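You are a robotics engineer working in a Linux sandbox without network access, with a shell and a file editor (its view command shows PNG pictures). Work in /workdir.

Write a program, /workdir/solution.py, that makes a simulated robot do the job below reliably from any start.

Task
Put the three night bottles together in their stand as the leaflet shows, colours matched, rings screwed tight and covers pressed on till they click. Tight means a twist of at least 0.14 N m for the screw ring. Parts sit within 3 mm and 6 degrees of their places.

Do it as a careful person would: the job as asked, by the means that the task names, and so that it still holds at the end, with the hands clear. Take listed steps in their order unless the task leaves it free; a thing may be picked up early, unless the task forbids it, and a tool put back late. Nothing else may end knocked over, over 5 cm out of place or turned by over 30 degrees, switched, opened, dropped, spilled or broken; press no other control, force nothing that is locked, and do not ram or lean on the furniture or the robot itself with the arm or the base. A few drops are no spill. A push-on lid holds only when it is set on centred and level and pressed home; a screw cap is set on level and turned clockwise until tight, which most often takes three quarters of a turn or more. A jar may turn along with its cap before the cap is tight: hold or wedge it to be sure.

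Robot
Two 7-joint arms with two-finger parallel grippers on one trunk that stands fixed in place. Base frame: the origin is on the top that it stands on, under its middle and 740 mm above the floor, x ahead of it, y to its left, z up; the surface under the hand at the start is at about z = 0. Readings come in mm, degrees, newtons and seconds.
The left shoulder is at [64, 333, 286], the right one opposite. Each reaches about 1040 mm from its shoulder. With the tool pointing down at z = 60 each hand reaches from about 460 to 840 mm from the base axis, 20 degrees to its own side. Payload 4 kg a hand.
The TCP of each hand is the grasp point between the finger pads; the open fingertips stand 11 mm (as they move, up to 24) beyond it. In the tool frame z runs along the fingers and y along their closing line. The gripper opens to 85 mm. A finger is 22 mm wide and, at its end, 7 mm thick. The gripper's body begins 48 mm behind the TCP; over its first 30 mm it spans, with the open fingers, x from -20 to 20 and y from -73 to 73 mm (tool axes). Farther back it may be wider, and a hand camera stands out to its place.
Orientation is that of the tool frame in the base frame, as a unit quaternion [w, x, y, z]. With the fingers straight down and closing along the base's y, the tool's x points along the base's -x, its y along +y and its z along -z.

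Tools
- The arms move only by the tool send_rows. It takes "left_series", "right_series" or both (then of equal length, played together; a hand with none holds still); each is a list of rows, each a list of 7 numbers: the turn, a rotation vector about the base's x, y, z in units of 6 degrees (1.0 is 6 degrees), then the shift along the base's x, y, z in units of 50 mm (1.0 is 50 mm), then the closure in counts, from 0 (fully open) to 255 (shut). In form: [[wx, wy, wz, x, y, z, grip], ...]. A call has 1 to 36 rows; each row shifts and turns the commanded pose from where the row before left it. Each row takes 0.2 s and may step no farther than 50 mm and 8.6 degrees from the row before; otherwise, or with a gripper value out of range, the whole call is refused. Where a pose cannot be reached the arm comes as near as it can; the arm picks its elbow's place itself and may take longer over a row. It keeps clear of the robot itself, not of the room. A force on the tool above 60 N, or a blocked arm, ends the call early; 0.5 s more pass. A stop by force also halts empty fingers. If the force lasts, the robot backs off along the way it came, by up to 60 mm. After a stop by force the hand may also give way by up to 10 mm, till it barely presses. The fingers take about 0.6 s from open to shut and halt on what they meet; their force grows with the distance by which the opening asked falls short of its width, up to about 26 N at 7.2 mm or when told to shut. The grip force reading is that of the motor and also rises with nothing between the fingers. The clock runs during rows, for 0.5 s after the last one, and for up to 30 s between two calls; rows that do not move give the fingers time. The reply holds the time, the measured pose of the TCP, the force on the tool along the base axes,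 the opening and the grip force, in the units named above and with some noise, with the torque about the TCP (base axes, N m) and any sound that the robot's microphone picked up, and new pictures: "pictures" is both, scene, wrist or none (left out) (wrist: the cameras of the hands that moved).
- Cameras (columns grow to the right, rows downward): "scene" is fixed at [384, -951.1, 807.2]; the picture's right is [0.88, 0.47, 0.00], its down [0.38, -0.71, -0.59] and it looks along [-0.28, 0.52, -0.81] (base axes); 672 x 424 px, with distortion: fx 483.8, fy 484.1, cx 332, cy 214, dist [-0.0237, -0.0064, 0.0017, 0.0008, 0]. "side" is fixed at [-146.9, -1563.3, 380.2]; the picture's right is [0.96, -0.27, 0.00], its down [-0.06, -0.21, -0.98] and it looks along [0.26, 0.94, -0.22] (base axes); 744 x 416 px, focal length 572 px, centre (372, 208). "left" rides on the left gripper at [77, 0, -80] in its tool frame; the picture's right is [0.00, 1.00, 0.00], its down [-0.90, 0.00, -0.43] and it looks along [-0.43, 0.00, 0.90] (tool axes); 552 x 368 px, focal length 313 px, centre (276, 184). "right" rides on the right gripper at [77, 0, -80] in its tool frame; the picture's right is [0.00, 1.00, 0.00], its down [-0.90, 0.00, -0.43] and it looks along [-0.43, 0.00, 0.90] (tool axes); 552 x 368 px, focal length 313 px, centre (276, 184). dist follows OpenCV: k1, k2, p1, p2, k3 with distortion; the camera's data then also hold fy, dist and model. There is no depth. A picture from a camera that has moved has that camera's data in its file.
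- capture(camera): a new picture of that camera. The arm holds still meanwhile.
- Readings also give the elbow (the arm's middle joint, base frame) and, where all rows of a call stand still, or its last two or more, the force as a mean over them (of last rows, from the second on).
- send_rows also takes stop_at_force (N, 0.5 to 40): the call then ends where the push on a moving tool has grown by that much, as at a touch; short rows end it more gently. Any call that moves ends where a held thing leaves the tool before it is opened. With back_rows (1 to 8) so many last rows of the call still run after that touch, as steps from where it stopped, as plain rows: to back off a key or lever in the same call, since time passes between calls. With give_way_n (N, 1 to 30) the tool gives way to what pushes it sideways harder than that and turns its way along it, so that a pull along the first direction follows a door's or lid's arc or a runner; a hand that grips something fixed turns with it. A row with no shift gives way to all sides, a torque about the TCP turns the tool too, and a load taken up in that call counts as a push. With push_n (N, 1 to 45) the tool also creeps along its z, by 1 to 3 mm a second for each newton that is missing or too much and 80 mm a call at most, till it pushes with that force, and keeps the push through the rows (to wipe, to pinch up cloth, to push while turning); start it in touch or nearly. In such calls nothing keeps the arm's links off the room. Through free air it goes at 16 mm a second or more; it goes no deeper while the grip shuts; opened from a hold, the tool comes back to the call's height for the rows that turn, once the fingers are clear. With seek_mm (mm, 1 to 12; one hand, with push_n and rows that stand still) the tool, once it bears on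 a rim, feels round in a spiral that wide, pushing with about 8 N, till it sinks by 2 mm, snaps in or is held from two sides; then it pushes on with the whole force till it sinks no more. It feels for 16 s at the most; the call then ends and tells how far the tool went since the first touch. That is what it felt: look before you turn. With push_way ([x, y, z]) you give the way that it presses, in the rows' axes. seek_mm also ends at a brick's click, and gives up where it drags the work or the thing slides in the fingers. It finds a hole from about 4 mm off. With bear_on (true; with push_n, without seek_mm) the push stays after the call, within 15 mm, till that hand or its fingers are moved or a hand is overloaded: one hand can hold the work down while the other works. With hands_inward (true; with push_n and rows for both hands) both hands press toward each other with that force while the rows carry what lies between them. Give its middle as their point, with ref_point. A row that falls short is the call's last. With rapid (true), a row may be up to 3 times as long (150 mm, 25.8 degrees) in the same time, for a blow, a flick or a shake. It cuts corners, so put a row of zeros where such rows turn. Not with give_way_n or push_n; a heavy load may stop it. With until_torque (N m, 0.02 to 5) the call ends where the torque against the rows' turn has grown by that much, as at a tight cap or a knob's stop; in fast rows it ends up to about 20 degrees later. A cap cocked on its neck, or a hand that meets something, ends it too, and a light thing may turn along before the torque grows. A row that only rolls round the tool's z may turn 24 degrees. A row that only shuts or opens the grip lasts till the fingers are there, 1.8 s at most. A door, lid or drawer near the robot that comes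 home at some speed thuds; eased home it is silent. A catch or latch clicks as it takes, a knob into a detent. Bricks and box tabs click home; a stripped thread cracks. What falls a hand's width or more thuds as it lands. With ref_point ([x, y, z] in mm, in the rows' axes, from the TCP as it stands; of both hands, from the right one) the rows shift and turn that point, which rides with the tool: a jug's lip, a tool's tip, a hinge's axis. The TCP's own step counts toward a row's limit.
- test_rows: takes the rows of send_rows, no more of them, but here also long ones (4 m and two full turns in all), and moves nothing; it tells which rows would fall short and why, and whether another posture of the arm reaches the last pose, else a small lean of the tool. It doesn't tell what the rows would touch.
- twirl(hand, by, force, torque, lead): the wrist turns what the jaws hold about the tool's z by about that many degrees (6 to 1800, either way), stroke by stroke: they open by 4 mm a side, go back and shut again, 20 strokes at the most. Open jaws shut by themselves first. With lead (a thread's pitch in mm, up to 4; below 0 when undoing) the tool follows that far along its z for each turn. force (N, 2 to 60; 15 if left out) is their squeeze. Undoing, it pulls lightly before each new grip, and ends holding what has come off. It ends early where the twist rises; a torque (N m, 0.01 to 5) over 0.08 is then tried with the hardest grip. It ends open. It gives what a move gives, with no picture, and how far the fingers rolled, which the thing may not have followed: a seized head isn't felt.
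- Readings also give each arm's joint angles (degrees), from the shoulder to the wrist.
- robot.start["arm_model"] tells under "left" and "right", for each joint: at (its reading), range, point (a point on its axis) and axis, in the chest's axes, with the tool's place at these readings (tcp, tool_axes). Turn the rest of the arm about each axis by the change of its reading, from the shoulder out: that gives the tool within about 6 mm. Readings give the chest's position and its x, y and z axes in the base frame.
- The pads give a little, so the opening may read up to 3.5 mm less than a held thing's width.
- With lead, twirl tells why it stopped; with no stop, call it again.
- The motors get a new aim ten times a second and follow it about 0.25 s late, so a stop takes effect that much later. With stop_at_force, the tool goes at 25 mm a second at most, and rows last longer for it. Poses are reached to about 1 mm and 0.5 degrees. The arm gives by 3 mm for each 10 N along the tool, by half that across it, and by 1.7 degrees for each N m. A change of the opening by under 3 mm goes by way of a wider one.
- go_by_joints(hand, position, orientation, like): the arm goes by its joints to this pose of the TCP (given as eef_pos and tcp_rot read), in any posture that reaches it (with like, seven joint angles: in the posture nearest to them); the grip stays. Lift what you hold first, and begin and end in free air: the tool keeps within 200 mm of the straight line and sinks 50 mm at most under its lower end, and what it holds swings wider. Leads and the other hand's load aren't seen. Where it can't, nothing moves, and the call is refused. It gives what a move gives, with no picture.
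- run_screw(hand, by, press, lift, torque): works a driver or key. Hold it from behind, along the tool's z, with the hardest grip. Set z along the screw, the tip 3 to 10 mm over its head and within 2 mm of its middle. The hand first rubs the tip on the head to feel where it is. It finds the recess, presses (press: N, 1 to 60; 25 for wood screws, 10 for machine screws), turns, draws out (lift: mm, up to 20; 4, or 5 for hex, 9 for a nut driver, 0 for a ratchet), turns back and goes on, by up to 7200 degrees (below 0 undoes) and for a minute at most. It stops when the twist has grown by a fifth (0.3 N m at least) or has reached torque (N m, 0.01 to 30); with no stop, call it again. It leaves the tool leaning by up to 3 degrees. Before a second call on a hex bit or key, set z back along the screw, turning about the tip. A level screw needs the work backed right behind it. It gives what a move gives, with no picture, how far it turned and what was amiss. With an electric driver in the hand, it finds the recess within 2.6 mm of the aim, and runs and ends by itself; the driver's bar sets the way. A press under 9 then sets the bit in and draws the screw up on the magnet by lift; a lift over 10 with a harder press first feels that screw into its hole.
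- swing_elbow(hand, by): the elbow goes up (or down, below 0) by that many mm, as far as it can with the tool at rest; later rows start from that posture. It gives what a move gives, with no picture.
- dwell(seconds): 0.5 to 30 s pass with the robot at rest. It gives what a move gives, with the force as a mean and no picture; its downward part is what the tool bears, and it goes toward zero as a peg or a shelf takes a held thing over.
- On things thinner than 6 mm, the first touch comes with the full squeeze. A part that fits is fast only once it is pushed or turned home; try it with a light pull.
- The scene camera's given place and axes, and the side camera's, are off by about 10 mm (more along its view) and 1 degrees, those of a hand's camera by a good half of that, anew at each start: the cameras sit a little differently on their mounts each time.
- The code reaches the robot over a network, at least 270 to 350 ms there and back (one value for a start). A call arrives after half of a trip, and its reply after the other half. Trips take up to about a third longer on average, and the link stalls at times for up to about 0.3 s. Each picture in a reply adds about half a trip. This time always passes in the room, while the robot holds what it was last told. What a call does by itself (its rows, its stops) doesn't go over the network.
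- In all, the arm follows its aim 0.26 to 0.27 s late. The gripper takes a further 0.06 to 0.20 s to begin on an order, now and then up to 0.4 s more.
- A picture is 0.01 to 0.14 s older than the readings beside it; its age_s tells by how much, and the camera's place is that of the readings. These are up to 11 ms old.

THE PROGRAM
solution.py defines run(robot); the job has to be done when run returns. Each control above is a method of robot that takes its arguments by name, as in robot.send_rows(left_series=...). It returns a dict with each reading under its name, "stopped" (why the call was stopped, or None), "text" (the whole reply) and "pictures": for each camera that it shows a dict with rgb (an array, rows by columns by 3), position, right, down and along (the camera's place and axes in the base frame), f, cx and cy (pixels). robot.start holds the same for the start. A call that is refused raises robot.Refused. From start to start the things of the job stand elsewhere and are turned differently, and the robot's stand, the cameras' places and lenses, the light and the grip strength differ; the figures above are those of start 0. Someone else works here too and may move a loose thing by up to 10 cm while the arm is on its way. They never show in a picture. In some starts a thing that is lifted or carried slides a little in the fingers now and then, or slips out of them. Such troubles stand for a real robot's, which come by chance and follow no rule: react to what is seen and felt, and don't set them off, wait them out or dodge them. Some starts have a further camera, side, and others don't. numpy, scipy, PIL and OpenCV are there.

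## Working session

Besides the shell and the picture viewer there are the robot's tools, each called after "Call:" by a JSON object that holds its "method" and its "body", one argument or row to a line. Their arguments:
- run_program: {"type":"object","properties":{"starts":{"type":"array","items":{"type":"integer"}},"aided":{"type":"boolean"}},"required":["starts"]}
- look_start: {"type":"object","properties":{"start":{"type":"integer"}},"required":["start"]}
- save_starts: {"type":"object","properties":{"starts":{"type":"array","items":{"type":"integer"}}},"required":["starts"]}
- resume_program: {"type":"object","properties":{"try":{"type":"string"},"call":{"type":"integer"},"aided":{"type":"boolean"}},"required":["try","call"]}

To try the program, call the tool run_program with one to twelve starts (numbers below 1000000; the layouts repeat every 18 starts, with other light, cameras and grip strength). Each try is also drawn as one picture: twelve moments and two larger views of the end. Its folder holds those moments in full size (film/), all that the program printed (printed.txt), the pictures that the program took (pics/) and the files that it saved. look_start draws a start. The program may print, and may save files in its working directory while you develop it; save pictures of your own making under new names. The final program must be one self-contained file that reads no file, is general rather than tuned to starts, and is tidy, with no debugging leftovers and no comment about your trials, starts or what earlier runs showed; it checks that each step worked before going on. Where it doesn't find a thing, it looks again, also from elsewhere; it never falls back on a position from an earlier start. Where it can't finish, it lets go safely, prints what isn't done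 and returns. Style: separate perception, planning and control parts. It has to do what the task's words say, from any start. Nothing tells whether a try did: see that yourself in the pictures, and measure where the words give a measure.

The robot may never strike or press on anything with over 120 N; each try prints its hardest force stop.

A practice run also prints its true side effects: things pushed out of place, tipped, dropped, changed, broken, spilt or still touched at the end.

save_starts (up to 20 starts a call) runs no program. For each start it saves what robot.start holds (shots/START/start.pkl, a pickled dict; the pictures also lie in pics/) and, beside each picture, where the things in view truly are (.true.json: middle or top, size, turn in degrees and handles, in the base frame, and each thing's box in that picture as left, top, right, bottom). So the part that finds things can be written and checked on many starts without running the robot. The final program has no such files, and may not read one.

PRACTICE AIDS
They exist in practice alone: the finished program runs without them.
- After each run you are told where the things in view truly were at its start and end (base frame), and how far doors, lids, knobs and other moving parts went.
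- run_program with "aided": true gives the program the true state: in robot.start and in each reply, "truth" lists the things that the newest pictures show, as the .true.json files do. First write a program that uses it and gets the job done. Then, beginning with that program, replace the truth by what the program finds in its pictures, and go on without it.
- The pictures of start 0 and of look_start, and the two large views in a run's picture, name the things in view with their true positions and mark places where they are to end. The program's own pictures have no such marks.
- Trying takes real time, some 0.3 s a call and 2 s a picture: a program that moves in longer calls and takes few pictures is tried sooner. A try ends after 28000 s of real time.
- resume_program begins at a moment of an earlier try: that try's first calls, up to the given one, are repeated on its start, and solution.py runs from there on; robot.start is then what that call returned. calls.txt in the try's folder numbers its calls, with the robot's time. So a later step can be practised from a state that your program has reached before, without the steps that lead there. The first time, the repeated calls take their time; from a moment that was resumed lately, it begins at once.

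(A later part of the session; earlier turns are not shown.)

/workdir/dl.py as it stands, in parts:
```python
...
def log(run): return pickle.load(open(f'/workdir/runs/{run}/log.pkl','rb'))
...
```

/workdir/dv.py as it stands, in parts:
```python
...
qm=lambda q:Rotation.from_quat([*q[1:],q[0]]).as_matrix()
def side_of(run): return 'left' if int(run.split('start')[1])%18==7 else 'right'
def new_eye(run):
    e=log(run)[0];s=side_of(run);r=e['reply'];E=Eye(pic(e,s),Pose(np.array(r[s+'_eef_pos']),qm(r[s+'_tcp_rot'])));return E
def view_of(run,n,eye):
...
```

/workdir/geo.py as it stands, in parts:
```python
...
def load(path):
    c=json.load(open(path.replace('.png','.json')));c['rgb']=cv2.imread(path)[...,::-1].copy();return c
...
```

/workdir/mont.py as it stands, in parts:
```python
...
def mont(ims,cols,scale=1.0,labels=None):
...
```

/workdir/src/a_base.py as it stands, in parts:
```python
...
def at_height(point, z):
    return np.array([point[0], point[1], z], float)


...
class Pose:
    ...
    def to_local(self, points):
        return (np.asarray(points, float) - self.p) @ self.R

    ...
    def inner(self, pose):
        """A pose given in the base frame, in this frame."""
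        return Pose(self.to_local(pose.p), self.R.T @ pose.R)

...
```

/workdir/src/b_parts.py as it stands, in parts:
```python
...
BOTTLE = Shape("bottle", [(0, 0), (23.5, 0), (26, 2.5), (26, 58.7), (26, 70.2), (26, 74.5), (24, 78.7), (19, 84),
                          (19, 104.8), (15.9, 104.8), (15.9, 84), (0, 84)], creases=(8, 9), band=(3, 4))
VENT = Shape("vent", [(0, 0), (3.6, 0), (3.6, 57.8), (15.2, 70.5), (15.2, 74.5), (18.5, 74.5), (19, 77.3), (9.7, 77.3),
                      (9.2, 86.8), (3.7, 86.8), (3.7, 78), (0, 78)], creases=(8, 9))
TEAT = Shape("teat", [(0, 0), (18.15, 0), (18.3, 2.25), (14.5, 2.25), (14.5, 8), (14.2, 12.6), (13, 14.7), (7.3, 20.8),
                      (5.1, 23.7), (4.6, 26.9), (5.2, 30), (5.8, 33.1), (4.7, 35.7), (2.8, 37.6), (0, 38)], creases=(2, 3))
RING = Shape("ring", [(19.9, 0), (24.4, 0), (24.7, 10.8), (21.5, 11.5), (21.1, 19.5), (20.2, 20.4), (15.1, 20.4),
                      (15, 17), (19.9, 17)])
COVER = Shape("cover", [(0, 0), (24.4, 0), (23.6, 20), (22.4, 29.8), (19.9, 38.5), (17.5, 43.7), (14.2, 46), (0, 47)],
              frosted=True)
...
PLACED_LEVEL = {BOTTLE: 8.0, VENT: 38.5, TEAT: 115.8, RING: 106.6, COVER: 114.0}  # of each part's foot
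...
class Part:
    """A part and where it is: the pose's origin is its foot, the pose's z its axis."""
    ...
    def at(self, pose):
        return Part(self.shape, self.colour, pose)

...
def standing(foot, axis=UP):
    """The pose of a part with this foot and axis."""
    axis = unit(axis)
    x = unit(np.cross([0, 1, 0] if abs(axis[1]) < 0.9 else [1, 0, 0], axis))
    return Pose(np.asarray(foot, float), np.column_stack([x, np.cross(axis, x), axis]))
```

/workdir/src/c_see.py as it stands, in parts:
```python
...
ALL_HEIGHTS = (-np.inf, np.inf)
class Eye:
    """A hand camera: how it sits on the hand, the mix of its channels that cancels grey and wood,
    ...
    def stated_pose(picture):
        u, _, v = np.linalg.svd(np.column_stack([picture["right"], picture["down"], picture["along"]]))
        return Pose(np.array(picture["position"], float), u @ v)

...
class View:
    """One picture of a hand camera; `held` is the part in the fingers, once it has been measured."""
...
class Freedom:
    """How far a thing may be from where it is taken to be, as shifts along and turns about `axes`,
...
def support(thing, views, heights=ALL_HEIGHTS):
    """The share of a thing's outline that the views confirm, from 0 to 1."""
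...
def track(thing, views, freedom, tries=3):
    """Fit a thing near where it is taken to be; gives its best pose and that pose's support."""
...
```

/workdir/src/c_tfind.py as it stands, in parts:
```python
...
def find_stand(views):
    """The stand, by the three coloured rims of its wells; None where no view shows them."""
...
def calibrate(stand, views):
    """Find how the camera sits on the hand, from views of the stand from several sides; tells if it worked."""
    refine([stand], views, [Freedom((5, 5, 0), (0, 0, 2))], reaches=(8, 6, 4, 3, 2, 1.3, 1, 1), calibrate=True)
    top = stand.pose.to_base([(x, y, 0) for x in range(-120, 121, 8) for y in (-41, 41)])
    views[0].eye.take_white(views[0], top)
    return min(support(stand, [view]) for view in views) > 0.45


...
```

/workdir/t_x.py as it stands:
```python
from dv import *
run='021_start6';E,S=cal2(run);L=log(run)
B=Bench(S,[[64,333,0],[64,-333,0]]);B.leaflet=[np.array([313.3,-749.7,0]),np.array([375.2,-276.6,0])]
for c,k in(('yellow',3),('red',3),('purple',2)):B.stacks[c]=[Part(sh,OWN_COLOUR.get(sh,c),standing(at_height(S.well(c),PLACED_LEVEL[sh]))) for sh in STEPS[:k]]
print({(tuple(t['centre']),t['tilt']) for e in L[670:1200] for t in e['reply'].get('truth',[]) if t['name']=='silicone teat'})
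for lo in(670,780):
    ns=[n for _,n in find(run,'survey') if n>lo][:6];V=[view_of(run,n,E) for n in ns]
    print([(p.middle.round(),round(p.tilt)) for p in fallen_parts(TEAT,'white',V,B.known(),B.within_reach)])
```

View /workdir/runs/022_start19/film.png

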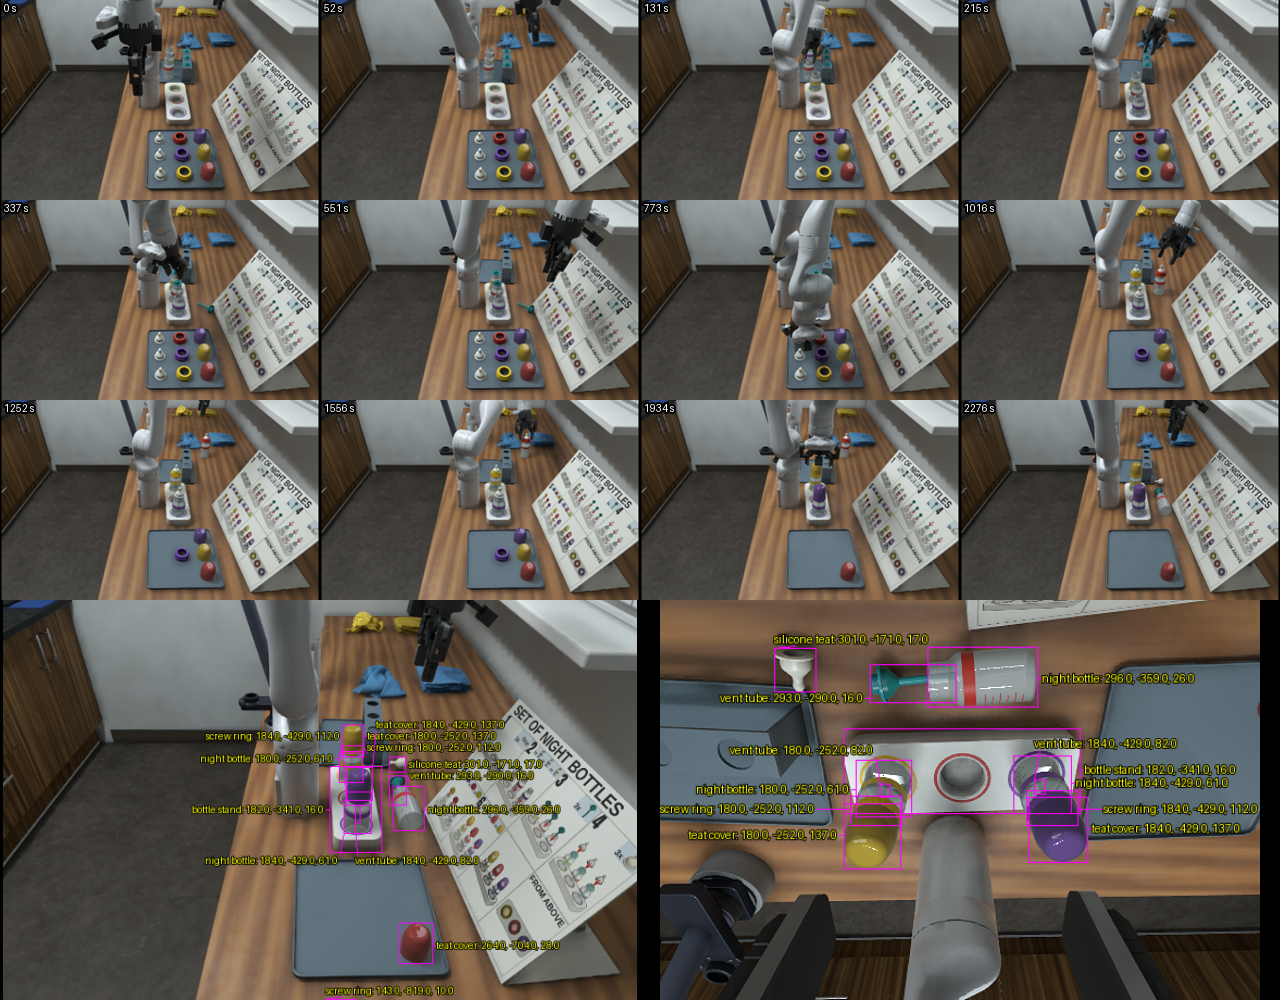

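```bash
cd /workdir; ls runs/022_start19 runs/022_start19/film; ls runs/022_start19/pics | wc -l; sed -n 1,5p runs/022_start19/calls.txt | cut -c1-250; grep -n -i "stop\|left the" runs/022_start19/calls.txt | grep -v "asked" | cut -c1-200 | head -20; cat replay.py dl.py
```

```text
runs/022_start19:
calls.txt
film
film.png
pics
printed.txt
solution.py

runs/022_start19/film:
00_0s.png
01_52s.png
02_131s.png
03_215s.png
04_337s.png
05_551s.png
06_773s.png
07_1016s.png
08_1252s.png
09_1556s.png
10_1934s.png
11_2276s.png
636
1 1.4 s send_rows
2 2.6 s send_rows
3 10.2 s go_by_joints
4 15.8 s go_by_joints
5 17.6 s send_rows
"""Replays a logged try through the program that made it (or the present one) up to a call."""
import sys,pickle,cv2,numpy as np,glob,time
from dl import log
class Halt(BaseException):pass
class Replay:
    class Refused(Exception):pass
    def __init__(s,run,upto,quiet=True):
        s.L=log(run);s.i=0;s.upto=upto;s.start=s._r(s.L[0]);s.last=s.start;s.tag='';s.log=[];s.t0=time.time();s.quiet=quiet
    def _r(s,e):
        r=dict(e['reply']);r['pictures']={k:{**v,'rgb':cv2.imdecode(v['rgb'],1)} for k,v in r['cams'].items()};return r
    def note(s,*a):
        if not s.quiet:print(s.i,*a)
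    def save(s):pass
    def __getattr__(s,name):
        def call(**kw):
            s.i+=1
            if s.i>s.upto or s.i>=len(s.L):raise Halt
            assert s.L[s.i]['name']==name,(s.i,name,s.L[s.i]['name'])
            s.last=s._r(s.L[s.i]);return s.last
        return call
def replay(run,upto,own=True,quiet=True):
    G={'__name__':'sol'};import types;m=types.ModuleType('sol');sys.modules['sol']=m;G=m.__dict__
    exec(compile(open(f'/workdir/runs/{run}/solution.py' if own else '/workdir/solution.py').read(),'solution.py','exec'),G)
    try:G['run'](Replay(run,upto,quiet))
    except Halt:pass
    return G['_R'][-1],G
import pickle,cv2,numpy as np,functools
@functools.lru_cache(40)
def log(run): return pickle.load(open(f'/workdir/runs/{run}/log.pkl','rb'))
def pic(e,cam=None):
    cams=e['reply']['cams'];c=dict(cams[cam] if cam else next(iter(cams.values())));c['rgb']=cv2.imdecode(c['rgb'],1);return c
def bgr(e,cam=None): return pic(e,cam)['rgb'][...,::-1].copy()
def sheet(items,cols=4,scale=.8,out='view/a.png'):
    from mont import mont
    ims=[bgr(log(r)[n]) for r,n in items];cv2.imwrite(out,mont(ims,cols,scale,[f"{r[-7:]} {n} {log(r)[n]['tag']}" for r,n in items]))
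def find(run,tag): return [(run,e['n']) for e in log(run) if e['tag']==tag and e['name']=='capture']
```

```bash
cd /workdir; ls runs/022_start19/pics | head -8; cat runs/022_start19/printed.txt | head -30; awk '$2>770 && $2<1030' runs/022_start19/calls.txt | awk '{printf "%s:%.0f%s ", $1,$2,substr($4,1,1)}'; cat mont.py; cat runs/022_start19/pics/010*.json
```

```text
000_left.json
000_left.png
000_right.json
000_right.png
000_scene.json
000_scene.png
000_side.json
000_side.png
Setback with the vent for the purple well: stopped in row 29 (right hand): the held thing left the tool.
Setback with the vent for the purple well: the fingers can't get at it.
Setback with the vent for the purple well: the fingers can't get at it.
Setback with the vent for the purple well: the fingers can't get at it.
Setback with the vent for the purple well: it has to be taken up afresh.
Setback with the ring for the red well: the stand doesn't show where it was.
Setback with the ring for the red well: the stand doesn't show where it was.
Setback with the ring for the red well: the stand doesn't show where it was.
Setback with the ring for the red well: the stand doesn't show where it was.
Setback with the ring for the red well: the stand doesn't show where it was.
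Setback with the ring for the red well: the stand doesn't show where it was.
Setback with the ring for the red well: the stand doesn't show where it was.
Setback with the ring for the red well: the stand doesn't show where it was.
Setback with the ring for the red well: the stand doesn't show where it was.
Setback with the ring for the red well: the stand doesn't show where it was.
Not done: the red bottle, as its ring could not be fitted: the stand doesn't show where it was.
Not done: the yellow bottle, as its cover doesn't show in its place at the end.
Not done: the purple bottle, as its cover doesn't show in its place at the end.
300:773s 301:775s 302:776s 303:777s 304:784s 305:784c 306:787s 307:788c 308:790s 309:792s 310:794s 311:794c 312:801s 313:802c 314:804s 315:804c 316:808s 317:810s 318:812s 319:813s 320:819s 321:820c 322:822s 323:823c 324:825s 325:827s 326:827c 327:830s 328:830c 329:836s 330:837c 331:839s 332:839c 333:843s 334:845s 335:846s 336:848s 337:853s 338:853c 339:856s 340:856c 341:859s 342:860s 343:861c 344:863s 345:864c 346:868s 347:869c 348:870s 349:871c 350:875s 351:877s 352:878s 353:880s 354:888s 355:888c 356:891s 357:892c 358:894s 359:896s 360:898s 361:898c 362:903s 363:905s 364:907s 365:911s 366:915s 367:916s 368:918s 369:922s 370:927s 371:928s 372:930s 373:934s 374:939s 375:940s 376:942s 377:946s 378:951s 379:952s 380:954s 381:956s 382:958s 383:958c 384:964s 385:964c 386:966s 387:967c 388:971s 389:972s 390:974s 391:976s 392:980s 393:981c 394:984s 395:985c 396:987s 397:989s 398:989c 399:991s 400:993s 401:994c 402:998s 403:998c 404:1003s 405:1003c 406:1010s 407:1013s 408:1016s 409:1019s 410:1019c 411:1022s 412:1022c 413:1026s 414:1026c 415:1029s 416:1030c import sys,cv2,numpy as np
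def mont(ims,cols,scale=1.0,labels=None):
    ims=[cv2.resize(i,None,fx=scale,fy=scale,interpolation=cv2.INTER_CUBIC if scale>1 else cv2.INTER_AREA) for i in ims]
    h=max(i.shape[0] for i in ims);w=max(i.shape[1] for i in ims)
    rows=(len(ims)+cols-1)//cols
    o=np.zeros((rows*h,cols*w,3),np.uint8)
    for k,i in enumerate(ims):
        r,c=divmod(k,cols);o[r*h:r*h+i.shape[0],c*w:c*w+i.shape[1]]=i
        if labels: cv2.putText(o,str(labels[k]),(c*w+4,r*h+16),0,0.5,(0,255,0),1,cv2.LINE_AA)
    return o
if __name__=='__main__':
    out,cols,scale=sys.argv[1],int(sys.argv[2]),float(sys.argv[3])
    cv2.imwrite(out,mont([cv2.imread(f) for f in sys.argv[4:]],cols,scale,[f[-28:] for f in sys.argv[4:]]))cat: 'runs/022_start19/pics/010*.json': No such file or directory
```

```bash
cd /workdir; ls runs/022_start19/pics | sed -n 9,14p; ls runs/022_start19/pics | tail -3; cat > cs.py <<'E'
"""cs.py run call call ... : sheet of the pictures of a clean run's capture calls (a-b for a range)."""
import sys,cv2,glob
from mont import mont
run=sys.argv[1];C=[l.split() for l in open(f'/workdir/runs/{run}/calls.txt')];caps=[int(c[0]) for c in C if c[3]=='capture'];T={int(c[0]):c[1] for c in C}
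F=[f for f in sorted(glob.glob(f'/workdir/runs/{run}/pics/*.png'),key=lambda f:int(f.split('/')[-1].split('_')[0])) if not f.split('/')[-1].startswith('000_')];assert len(F)==len(caps),(len(F),len(caps))
want=[]
for a in sys.argv[2:]:
    lo,hi=map(int,(a.split('-')*2)[:2]);want+=[c for c in caps if lo<=c<=hi]
cv2.imwrite('/workdir/view/a.png',mont([cv2.imread(F[caps.index(c)]) for c in want],4,.62,[f'{c} {T[c]}s' for c in want]))
E
python3 cs.py 022_start19 383-412
```

```text
008_right.json
008_right.png
012_right.json
012_right.png
015_right.json
015_right.png
941_right.png
944_right.json
944_right.png
```

View /workdir/view/a.png

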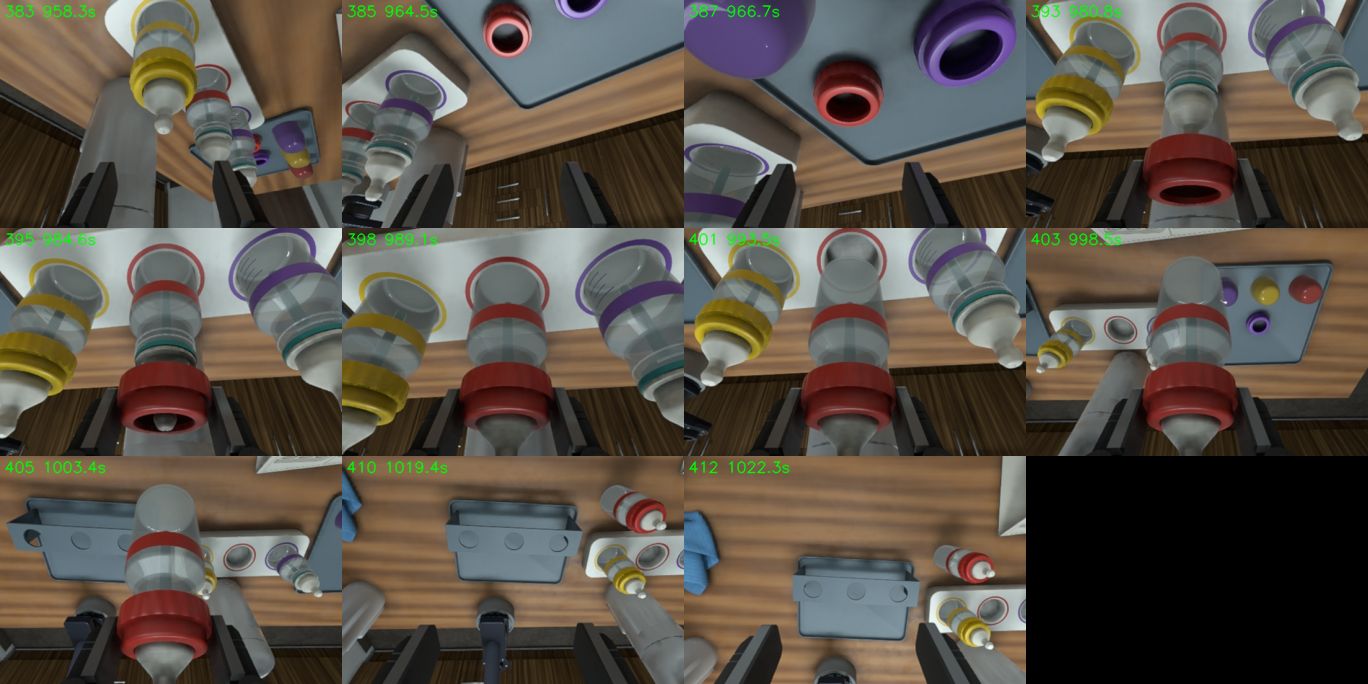

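```bash
cd /workdir; cat > dc.py <<'E'
"""Views of a clean run."""
from dv import *
import json
class Clean:
    def __init__(s,run,cal=True):
        s.run=run;C=[l.split() for l in open(f'/workdir/runs/{run}/calls.txt')];s.caps=[int(c[0]) for c in C if c[3]=='capture'];s.side=side_of(run)
        s.F=[f for f in sorted(glob.glob(f'/workdir/runs/{run}/pics/*.png'),key=lambda f:int(f.split('/')[-1].split('_')[0])) if not f.split('/')[-1].startswith('000_')]
        L=log('021_start7' if s.side=='left' else '021_start3')[0];r=L['reply'];mount=Pose(np.array(r[s.side+'_eef_pos']),qm(r[s.side+'_tcp_rot'])).inner(Eye.stated_pose(pic(L,s.side)))
        mine=[c for c in s.caps if s.side in s.F[s.caps.index(c)].split('/')[-1]]
        p=s.pic(mine[0]);s.eye=Eye(p,Eye.stated_pose(p));s.eye.mount=mount
        V=[s.view(c) for c in mine[1:5]];s.stand=find_stand(V[:1]);print('cal',calibrate(s.stand,V),s.stand.middle,s.eye.shift)
    def pic(s,c):
        f=s.F[s.caps.index(c)];j=json.load(open(f[:-3]+'json'));j['rgb']=cv2.imread(f)[...,::-1].copy();return j
    def view(s,c,w=85):return View(s.pic(c),s.eye,w)
E
cat runs/022_start19/pics/012_right.json; cat > /tmp/t.py <<'E'
from dc import *
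R=Clean('022_start19')
for c,col in((355,'y'),(357,'y'),(361,'y'),(383,'y'),(393,'red'),(395,'red'),(398,'red'),(401,'red')):
    v=R.view(c,48);print(c,v.tool.p,round(v.tool.lean,1),round(v.tool.azimuth,1))
    if col=='red':
        p=Part(RING,'red',standing(at_height(v.tool.p,v.tool.p[2]-18)));ps,s=track(p,[v],Freedom((12,12,12),(8,8,0)),8);p.pose=ps;print('   ring',p.pose.p,round(p.tilt,1),round(s,2),v.tool.to_local(p.pose.p))
E
PYTHONPATH=. python3 /tmp/t.py
```

```text
{"position": [388.1, -332.9, 398.0], "right": [0.0031, -1.0, 0.0003], "down": [-0.8348, -0.0024, 0.5506], "along": [-0.5506, -0.0019, -0.8348], "f": 312.8, "cx": 276.0, "cy": 184.0, "age_s": 0.089}Traceback (most recent call last):
  File "/tmp/t.py", line 1, in <module>
    from dc import *
  File "/workdir/dc.py", line 2, in <module>
    from dv import *
  File "/workdir/dv.py", line 3, in <module>
    from dl import *
  File "/workdir/dl.py", line 1, in <module>
    import pickle,cv2,numpy as np,functools
ModuleNotFoundError: No module named 'cv2'
```

```bash
cd /workdir; echo $PYTHONPATH; cp /tmp/t.py t_x.py; python3 t_x.py
```

```text
cal True [ 182.74 -340.79   32.  ] [ 2.37 -6.54 13.36]
355 [ 182.99 -252.82  183.73] 25.1 29.7
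357 [ 183.12 -252.93  154.32] 25.5 29.7
361 [ 182.41 -253.32  186.25] 25.2 29.7
383 [ 180.82 -253.39  193.46] 24.7 57.5
393 [ 185.29 -341.04  183.07] 24.7 -6.0
   ring [ 183.43 -341.12  159.24] 0.5 0.6 [  8.3    0.39  22.42]
395 [ 185.15 -340.78  154.95] 25.2 -5.9
   ring [ 182.97 -340.89  131.1 ] 0.1 0.56 [  8.22   0.42  22.49]
398 [ 184.64 -340.83  134.67] 25.2 -6.0
   ring [ 182.16 -340.85  110.73] 0.1 0.39 [  7.98   0.37  22.71]
401 [ 184.76 -340.04  183.99] 25.4 -5.4
   ring [ 182.64 -339.97  160.13] 0.4 0.45 [  8.33   0.41  22.46]
```

```bash
cd /workdir; for r in runs/02[01]_*; do awk -v r=$r '/=====/{s=$3} /# lower/{if(s=="ring")printf "%s%s ",substr($3,1,1),$4}' $r/trace.txt; done; echo; grep -h -A14 "===== ring" runs/021_start7/trace.txt | head -0; awk '/===== ring/{c++} c==2' runs/021_start7/trace.txt | cut -c1-230 | sed -n 14,40p
```

```text
Tdz=0.7 Tdz=0.5 Tdz=0.6 Tdz=0.9 Tdz=4.8 Fdz=29.9 Tdz=1.4 Tdz=0.6 Tdz=0.7 Tdz=0.8 Tdz=0.1 Tdz=0.1 Tdz=0.2 Tdz=0.3 Tdz=0.5 Fdz=36.7 Tdz=4.3 Tdz=0.5 Tdz=0.5 Tdz=0.4 Tdz=0.8 Tdz=0.5 Tdz=0.3 Tdz=0.3 Tdz=0.2 Tdz=1.0 Tdz=1.5 Tdz=0.2 Tdz=0.3 Tdz=0.3 Tdz=0.7 Fdz=28.3 Tdz=0.8 Tdz=-0.2 Tdz=-0.0 Tdz=0.1 Tdz=0.5 Tdz=0.5 Tdz=0.9 Tdz=0.5 Tdz=0.6 Tdz=0.3 Fdz=29.1 Tdz=0.5 
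227 [532s/989] screw send  p=[157.1, 244.2, 142.5] F=[0.1, -0.1, -0.3] w=55.2 q3=-6.0  
228 [533s/990] screw send  p=[157.5, 243.9, 140.8] F=[0.1, 0.6, 0.4] w=55.2 q3=-6.1  
229 [535s/994] screw send  p=[157.5, 243.9, 141.0] F=[0.1, 0.9, -0.6] w=42.6 q3=-6.0  
230 [539s/1007] screw send {'push_n': 30.0, 'until_torque': 0.35} p=[156.6, 241.5, 138.3] F=[-2.2, 1.0, 32.6] w=42.6 q3=-32.4  
231 [544s/1013] screw send  p=[157.1, 243.3, 142.1] F=[0.4, 0.2, -0.8] w=55.6 q3=-5.7  
232 [545s/1014] screw send  p=[157.3, 243.4, 140.7] F=[-0.1, -0.1, 0.9] w=55.6 q3=-5.7  
233 [547s/1019] screw send  p=[157.8, 243.5, 141.2] F=[0.8, -0.1, 3.6] w=42.2 q3=-5.7  
234 [549s/1027] screw send {'push_n': 30.0, 'until_torque': 0.35} p=[157.6, 242.8, 139.5] F=[-0.6, -0.1, 1.3] w=42.2 q3=-13.9 stopped in row 6 (left hand): the torque grew by the amount asked; the comm 
235 [551s/1031] screw send  p=[159.3, 243.5, 194.2] F=[-0.9, -0.6, -0.5] w=55.5 q3=-14.3  
236 pic sunk_to
   # sunk_to True err=[ 0.2 -0.7  0.3] tilt=0.0/0
```

```bash
cd /workdir; python3 - <<'E'
import cv2
from dc import *
R=Clean('022_start19')
ims=[R.pic(c)['rgb'][...,::-1][90:368,150:400] for c in (393,395,398,401,403)]
cv2.imwrite('view/a.png',mont(ims,5,1.1))
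for c in (393,395):
    v=R.view(c,48)
    for sh,col,h in((BOTTLE,'red',(33,98)),(TEAT,'white',ALL_HEIGHTS),(VENT,'teal',(112,200))):
        p=Part(sh,col,standing([182.5,-340.8,PLACED_LEVEL[sh]]));ps,s=track(p,[v],Freedom((4,4,0),heights=h),4);print(c,sh.name,ps.p,round(s,2))
E
```

```text
cal True [ 182.74 -340.79   32.  ] [ 2.37 -6.54 13.36]
393 bottle [ 182.13 -340.8     8.  ] 0.66
393 teat [ 183.25 -341.24  115.8 ] 0.53
393 vent [ 182.76 -341.3    38.5 ] 0.23
395 bottle [ 182.2  -340.92    8.  ] 0.71
395 teat [ 181.48 -341.16  115.8 ] 0.52
395 vent [ 182.82 -341.43   38.5 ] 0.2
```

View /workdir/view/a.png

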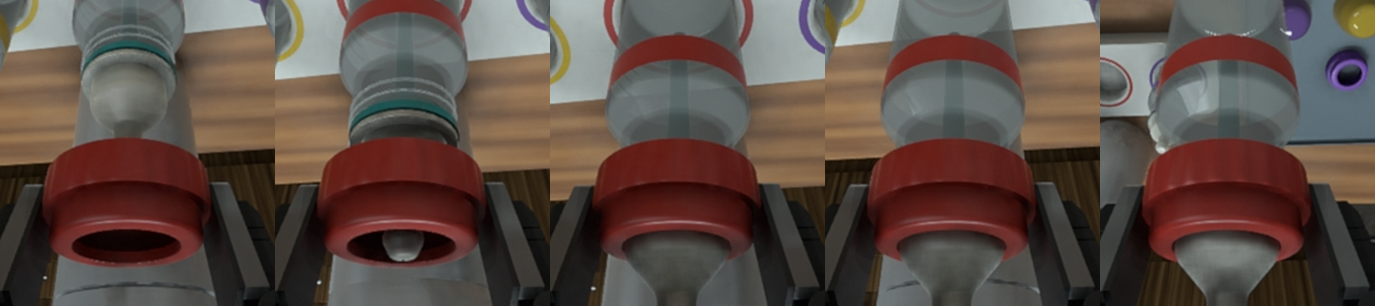

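```bash
cd /workdir; for r in runs/02[01]_*; do awk -v r=$r '/=====/{s=$3} {L[NR]=$0} /# lower/{split($4,a,"=");if(s=="ring"&&a[2]>2){print "-- " r;for(i=NR-7;i<=NR;i++)print L[i];n=9}} n>0&&!/# lower/{print;n--}' $r/trace.txt; done | sed -e 's/ send / /; s/q3=[^ ]*//; s/{.stop_at_force.: 4.0}/T/; s/stopped in row/row/; s/(right hand)://' | cut -c1-150 | grep -v " pic " | head -90
```

```text
-- runs/020_start1
   # measure_held [ 5.5 -0.6 13.6] err=[-0.8  0.1  0.4] tilt=0.2/0
   # measure_goal [ 180.8 -339.3  106.6]
244 [531s/929] lower T p=[182.1, -339.6, 144.9] F=[-0.3, 1.0, -0.5] w=49.3   
245 [533s/934] lower T p=[182.2, -339.7, 136.2] F=[-0.5, -0.5, -0.2] w=49.3  row 4  the force on the tool changed by as much as  
   # follow sup=0.53 d=[ 0.1  0.  -0.1] turn=3.1
   # measure_held [ 5.1 -0.6 13.9] err=[-0.2  0.5 -0. ] tilt=3.3/3
   # lower True dz=4.8
247 [536s/946] place {'push_n': 8.0} p=[182.1, -339.5, 134.9] F=[0.7, 0.1, 6.9] w=49.3   
248 [538s/951] place  p=[182.7, -340.7, 191.3] F=[0.9, -0.2, -0.5] w=60.9   
   # follow sup=0.71 d=[1.1 0.3 3.7] turn=5.8
   # TROUBLE confirm it doesn't sit right in its place
250 [540s/955] empty_hand  p=[182.7, -340.6, 191.2] F=[-0.2, -0.5, -0.4] w=60.9   
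251 [544s/958] survey  p=[300.0, -641.3, 330.8] F=[0.7, 0.4, 0.8] w=60.9   
253 [547s/963] survey  p=[299.8, -639.2, 330.0] F=[0.1, -1.1, 0.1] w=60.9   
-- runs/020_start1
   # measure_goal [ 182.8 -428.2  106.6]
541 [1350s/2106] lower T p=[180.8, -428.9, 144.0] F=[-0.2, 0.1, 0.5] w=49.0   
542 [1351s/2109] lower T p=[180.6, -428.2, 136.6] F=[-0.8, 0.1, 0.8] w=49.0  row 4  the force on the tool changed by as much as  
   # follow sup=0.59 d=[-0.2  0.1 -0.1] turn=0.5
   # measure_held [ 6.7 -0.7 12.6] err=[-0.7  0.2  0.5] tilt=0.8/1
544 [1354s/2114] lower  p=[181.4, -427.4, 160.8] F=[-0.5, -0.4, -0.6] w=49.0   
   # lower False dz=29.9
545 [1356s/2117] hover  p=[182.0, -427.7, 186.4] F=[0.0, 0.7, -0.8] w=49.0   
   # follow sup=0.72 d=[ 0.1 -0.1  0. ] turn=0.2
   # measure_held [ 6.8 -0.7 12.5] err=[-0.7 -0.1  0.6] tilt=0.2/0
   # measure_goal [ 183.  -428.3  106.6]
547 [1359s/2122] hover T p=[183.2, -428.7, 155.0] F=[-0.5, -0.2, -0.2] w=49.0   
   # follow sup=0.70 d=[ 0.2 -0.1  0.1] turn=0.2
   # measure_held [ 6.9 -0.7 12.3] err=[0.  0.2 0.3] tilt=0.4/0
-- runs/020_start2
   # measure_goal [ 176.2 -427.5  106.6]
266 [594s/1074] lower T p=[176.2, -429.3, 142.7] F=[0.1, 0.0, -0.6] w=49.0   
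267 [596s/1078] lower T p=[176.4, -429.0, 141.8] F=[-0.2, 0.5, 0.5] w=49.0  row 2  the force on the tool changed by as much as  
   # follow sup=0.68 d=[-0.1  0.1 -0. ] turn=0.1
   # measure_held [ 5.   0.5 12.5] err=[ 0.2 -0.9  0.6] tilt=0.4/0
269 [598s/1085] lower  p=[176.6, -428.9, 166.9] F=[0.5, 0.0, 0.0] w=49.0   
   # lower False dz=36.7
270 [600s/1089] hover  p=[176.9, -426.5, 184.4] F=[0.4, 0.3, -0.2] w=49.0   
   # follow sup=0.74 d=[ 0.1 -0.1  0.1] turn=0.1
   # measure_held [ 5.   0.5 12.4] err=[ 1.2 -0.3 -0.1] tilt=0.4/0
   # measure_goal [ 176.5 -427.7  106.6]
272 [604s/1098] hover T p=[175.9, -427.8, 153.5] F=[-0.2, -0.8, 0.3] w=49.0   
   # follow sup=0.74 d=[ 0.  -0.1  0. ] turn=0.1
   # measure_held [ 5.1  0.5 12.4] err=[ 1.1 -0.5  0.4] tilt=0.4/0
-- runs/020_start2
   # measure_held [ 5.1  0.5 12.4] err=[ 1.1 -0.5  0.4] tilt=0.4/0
   # measure_goal [ 176.4 -427.5  106.6]
274 [606s/1105] lower T p=[175.9, -427.0, 143.7] F=[-0.3, 0.2, -0.3] w=49.0   
275 [608s/1111] lower T p=[177.2, -426.9, 134.5] F=[0.3, -0.5, -0.4] w=49.0  row 5  the force on the tool changed by as much as  
   # follow sup=0.62 d=[-0.3  0.2 -0.1] turn=0.2
   # measure_held [ 4.9  0.5 12.6] err=[ 0.8 -0.4  0. ] tilt=0.3/0
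   # lower True dz=4.3
277 [610s/1120] place {'push_n': 8.0} p=[176.7, -427.7, 130.5] F=[-0.8, 0.4, 10.0] w=49.0   
278 [612s/1124] place  p=[176.9, -426.8, 186.9] F=[0.0, 0.1, 0.1] w=61.3   
   # follow sup=0.74 d=[-0.  -0.   0.7] turn=0.0
   # confirm err=[ 0.3 -0.5  0.5] tilt=0.0/0
280 [617s/1130] screw  p=[176.8, -426.8, 198.4] F=[0.5, -0.4, -0.1] w=54.9   
281 [619s/1132] screw  p=[176.5, -428.2, 142.4] F=[-0.1, 0.2, 0.6] w=54.9   
282 [621s/1138] screw  p=[176.9, -427.8, 143.3] F=[-0.9, 0.1, 2.7] w=43.4   
283 [624s/1154] screw {'push_n': 30.0, 'until_torque': 0.35} p=[176.1, -429.7, 141.5] F=[-0.1, 1.4, 29.1] w=43.4   
-- runs/021_start11
   # measure_goal [ 194.6 -341.6  106.6]
241 [575s/1050] lower T p=[193.1, -343.0, 143.0] F=[0.3, 0.3, -0.5] w=49.4   
242 [577s/1054] lower T p=[193.3, -342.0, 134.9] F=[0.4, 0.0, 1.1] w=49.4  row 4  the force on the tool changed by as much as  
   # follow sup=0.51 d=[0.  0.1 0. ] turn=3.3
   # measure_held [ 5.7 -1.2 12.1] err=[-0.2  1.3 -0. ] tilt=3.6/4
244 [579s/1060] lower  p=[194.0, -342.5, 158.5] F=[-0.1, -0.4, 0.3] w=49.4   
   # lower False dz=28.3
245 [581s/1064] hover  p=[194.7, -343.6, 182.7] F=[-0.1, -0.5, -0.6] w=49.4   
   # follow sup=0.65 d=[ 0.2 -0.1  0.1] turn=0.5
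   # measure_held [ 5.8 -1.2 12. ] err=[0.5 0.7 0.2] tilt=0.3/0
   # measure_goal [ 194.5 -341.7  106.6]
247 [585s/1071] hover T p=[195.3, -344.0, 152.6] F=[0.3, 0.5, 0.2] w=49.4   
   # follow sup=0.62 d=[ 0.2 -0.   0. ] turn=0.0
   # measure_held [ 6.  -1.2 11.8] err=[ 0.   0.5 -0.2] tilt=0.3/0
-- runs/021_start9
   # measure_goal [ 183.9 -425.1  106.6]
312 [752s/1358] lower T p=[183.9, -424.3, 142.0] F=[0.6, -0.1, -0.1] w=49.1   
313 [753s/1361] lower T p=[184.8, -426.1, 134.3] F=[0.5, -1.2, 1.5] w=49.1  row 4  the force on the tool changed by as much as  
   # follow sup=0.62 d=[-0.2  0.1 -0. ] turn=0.4
   # measure_held [ 4.9  0.2 12.2] err=[ 0.7 -0.6  0.3] tilt=0.2/0
315 [756s/1368] lower  p=[185.8, -425.9, 159.0] F=[-0.4, -0.4, 0.3] w=49.1   
   # lower False dz=29.1
316 [758s/1371] hover  p=[185.0, -425.5, 183.8] F=[0.0, -0.5, 0.0] w=49.1   
   # follow sup=0.71 d=[ 0.1 -0.1  0.1] turn=0.2
   # measure_held [ 5.   0.2 12.1] err=[ 0.9 -1.1  0.1] tilt=0.0/0
   # measure_goal [ 183.8 -425.4  106.6]
318 [762s/1379] hover T p=[183.9, -425.1, 152.5] F=[-0.3, -0.5, 0.0] w=49.1   
   # follow sup=0.70 d=[0.1 0.  0. ] turn=0.2
```

```bash
cd /workdir; awk '$2>270 && $2<720' runs/022_start19/calls.txt | awk '{printf "%s:%.0f%s ", $1,$2,substr($4,1,1)}' | tr ' ' '\n' | grep -v "s$" | tr '\n' ' '; python3 cs.py 022_start19 120-142 225-275 878-883
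```

```text
116:273c 119:280c 121:282c 129:302c 131:305c 133:309c 135:312c 137:316c 139:319c 141:337c 143:342c 145:346c 147:358c 149:362c 151:367c 154:380c 156:383c 158:387c 160:390c 162:394c 164:397c 166:414c 168:418c 171:424c 173:436c 175:440c 177:445c 180:458c 182:460c 185:466c 187:468c 189:472c 191:475c 194:495c 196:499c 198:504c 200:514c 202:519c 204:523c 207:535c 209:538c 212:543c 214:546c 217:552c 219:555c 221:571c 223:576c 225:580c 227:590c 229:595c 231:599c 233:611c 235:613c 244:644c 246:647c 249:653c 251:656c 253:660c 255:663c 258:679c 260:684c 262:688c 264:696c 266:700c 268:704c 270:714c 272:716c 
```

View /workdir/view/a.png

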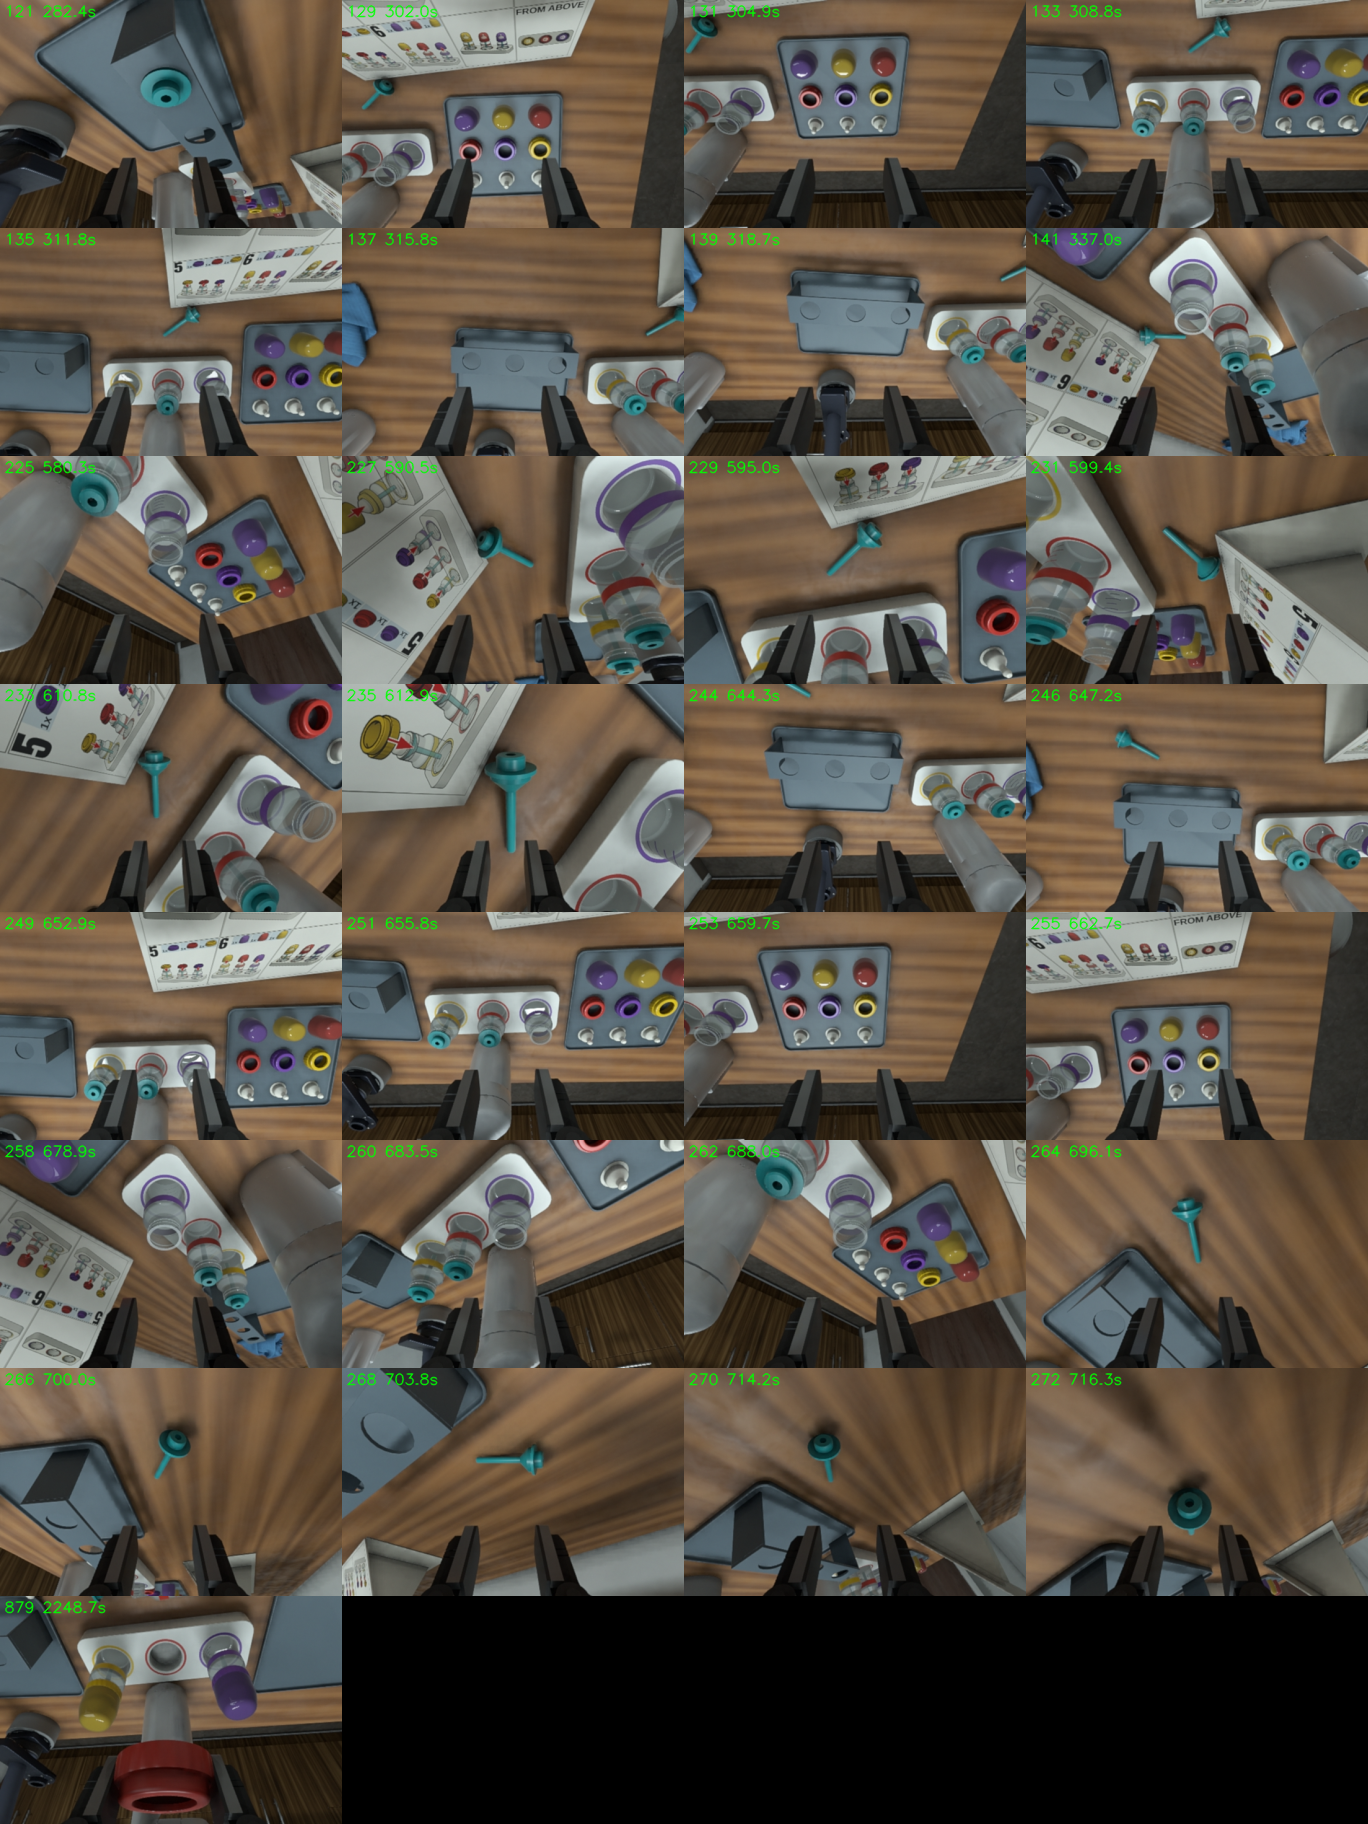

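```bash
cd /workdir; tail -32 runs/022_start19/calls.txt | awk '{printf "%s:%.0f%s ", $1,$2,substr($4,1,1)}'; python3 cs.py 022_start19 856-883; cat > t_x.py <<'E'
from dc import *
R=Clean('022_start19')
V=[R.view(c,48) for c in R.caps[-2:]]
for col,xy in(('yellow',(180,-252)),('purple',(184,-429))):
    p=Part(COVER,col,standing([*xy,114]));ps,s=track(p,V,Freedom((3,3,2)));print(col,ps.p,s,[support(p.at(ps),[v]) for v in V])
for c in R.caps[-12:]:
    v=R.view(c,48);st=find_stand([v]);print(c,v.tool.p,st and st.middle)
E
python3 t_x.py
```

```text
852:2182c 853:2189s 854:2190s 855:2190c 856:2194s 857:2195c 858:2197s 859:2198c 860:2204s 861:2205c 862:2207s 863:2207c 864:2211s 865:2213s 866:2215s 867:2216s 868:2224s 869:2224c 870:2229s 871:2230c 872:2234s 873:2235c 874:2241s 875:2242s 876:2242c 877:2247s 878:2248s 879:2249c 880:2260s 881:2268s 882:2270s 883:2276s cal True [ 182.74 -340.79   32.  ] [ 2.37 -6.54 13.36]
yellow [ 179.46 -251.61  112.66] 0.2785258286891191 [np.float64(0.04087197580696931), np.float64(0.4883786648190174)]
purple [ 183.8  -429.49  112.46] 0.2716341142693632 [np.float64(0.05666366188906344), np.float64(0.5117360044279353)]
850 [ 232.99 -344.    237.52] [ 183.16 -340.69   32.  ]
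852 [ 188.55 -291.66  237.92] None
855 [ 366.96  129.63  273.9 ] None
857 [ 359.12  175.52  272.01] None
859 [ 318.77  181.42  260.39] None
861 [ 374.83  144.96  267.46] None
863 [ 374.71  145.45  177.86] None
869 [ 182.93 -341.65  191.02] None
871 [ 300.63 -491.24  328.76] None
873 [ 299.78 -191.05  330.37] None
876 [ 176.84 -422.36  279.53] None
879 [ 265.14 -348.13  277.  ] [ 183.35 -340.8    32.  ]
```

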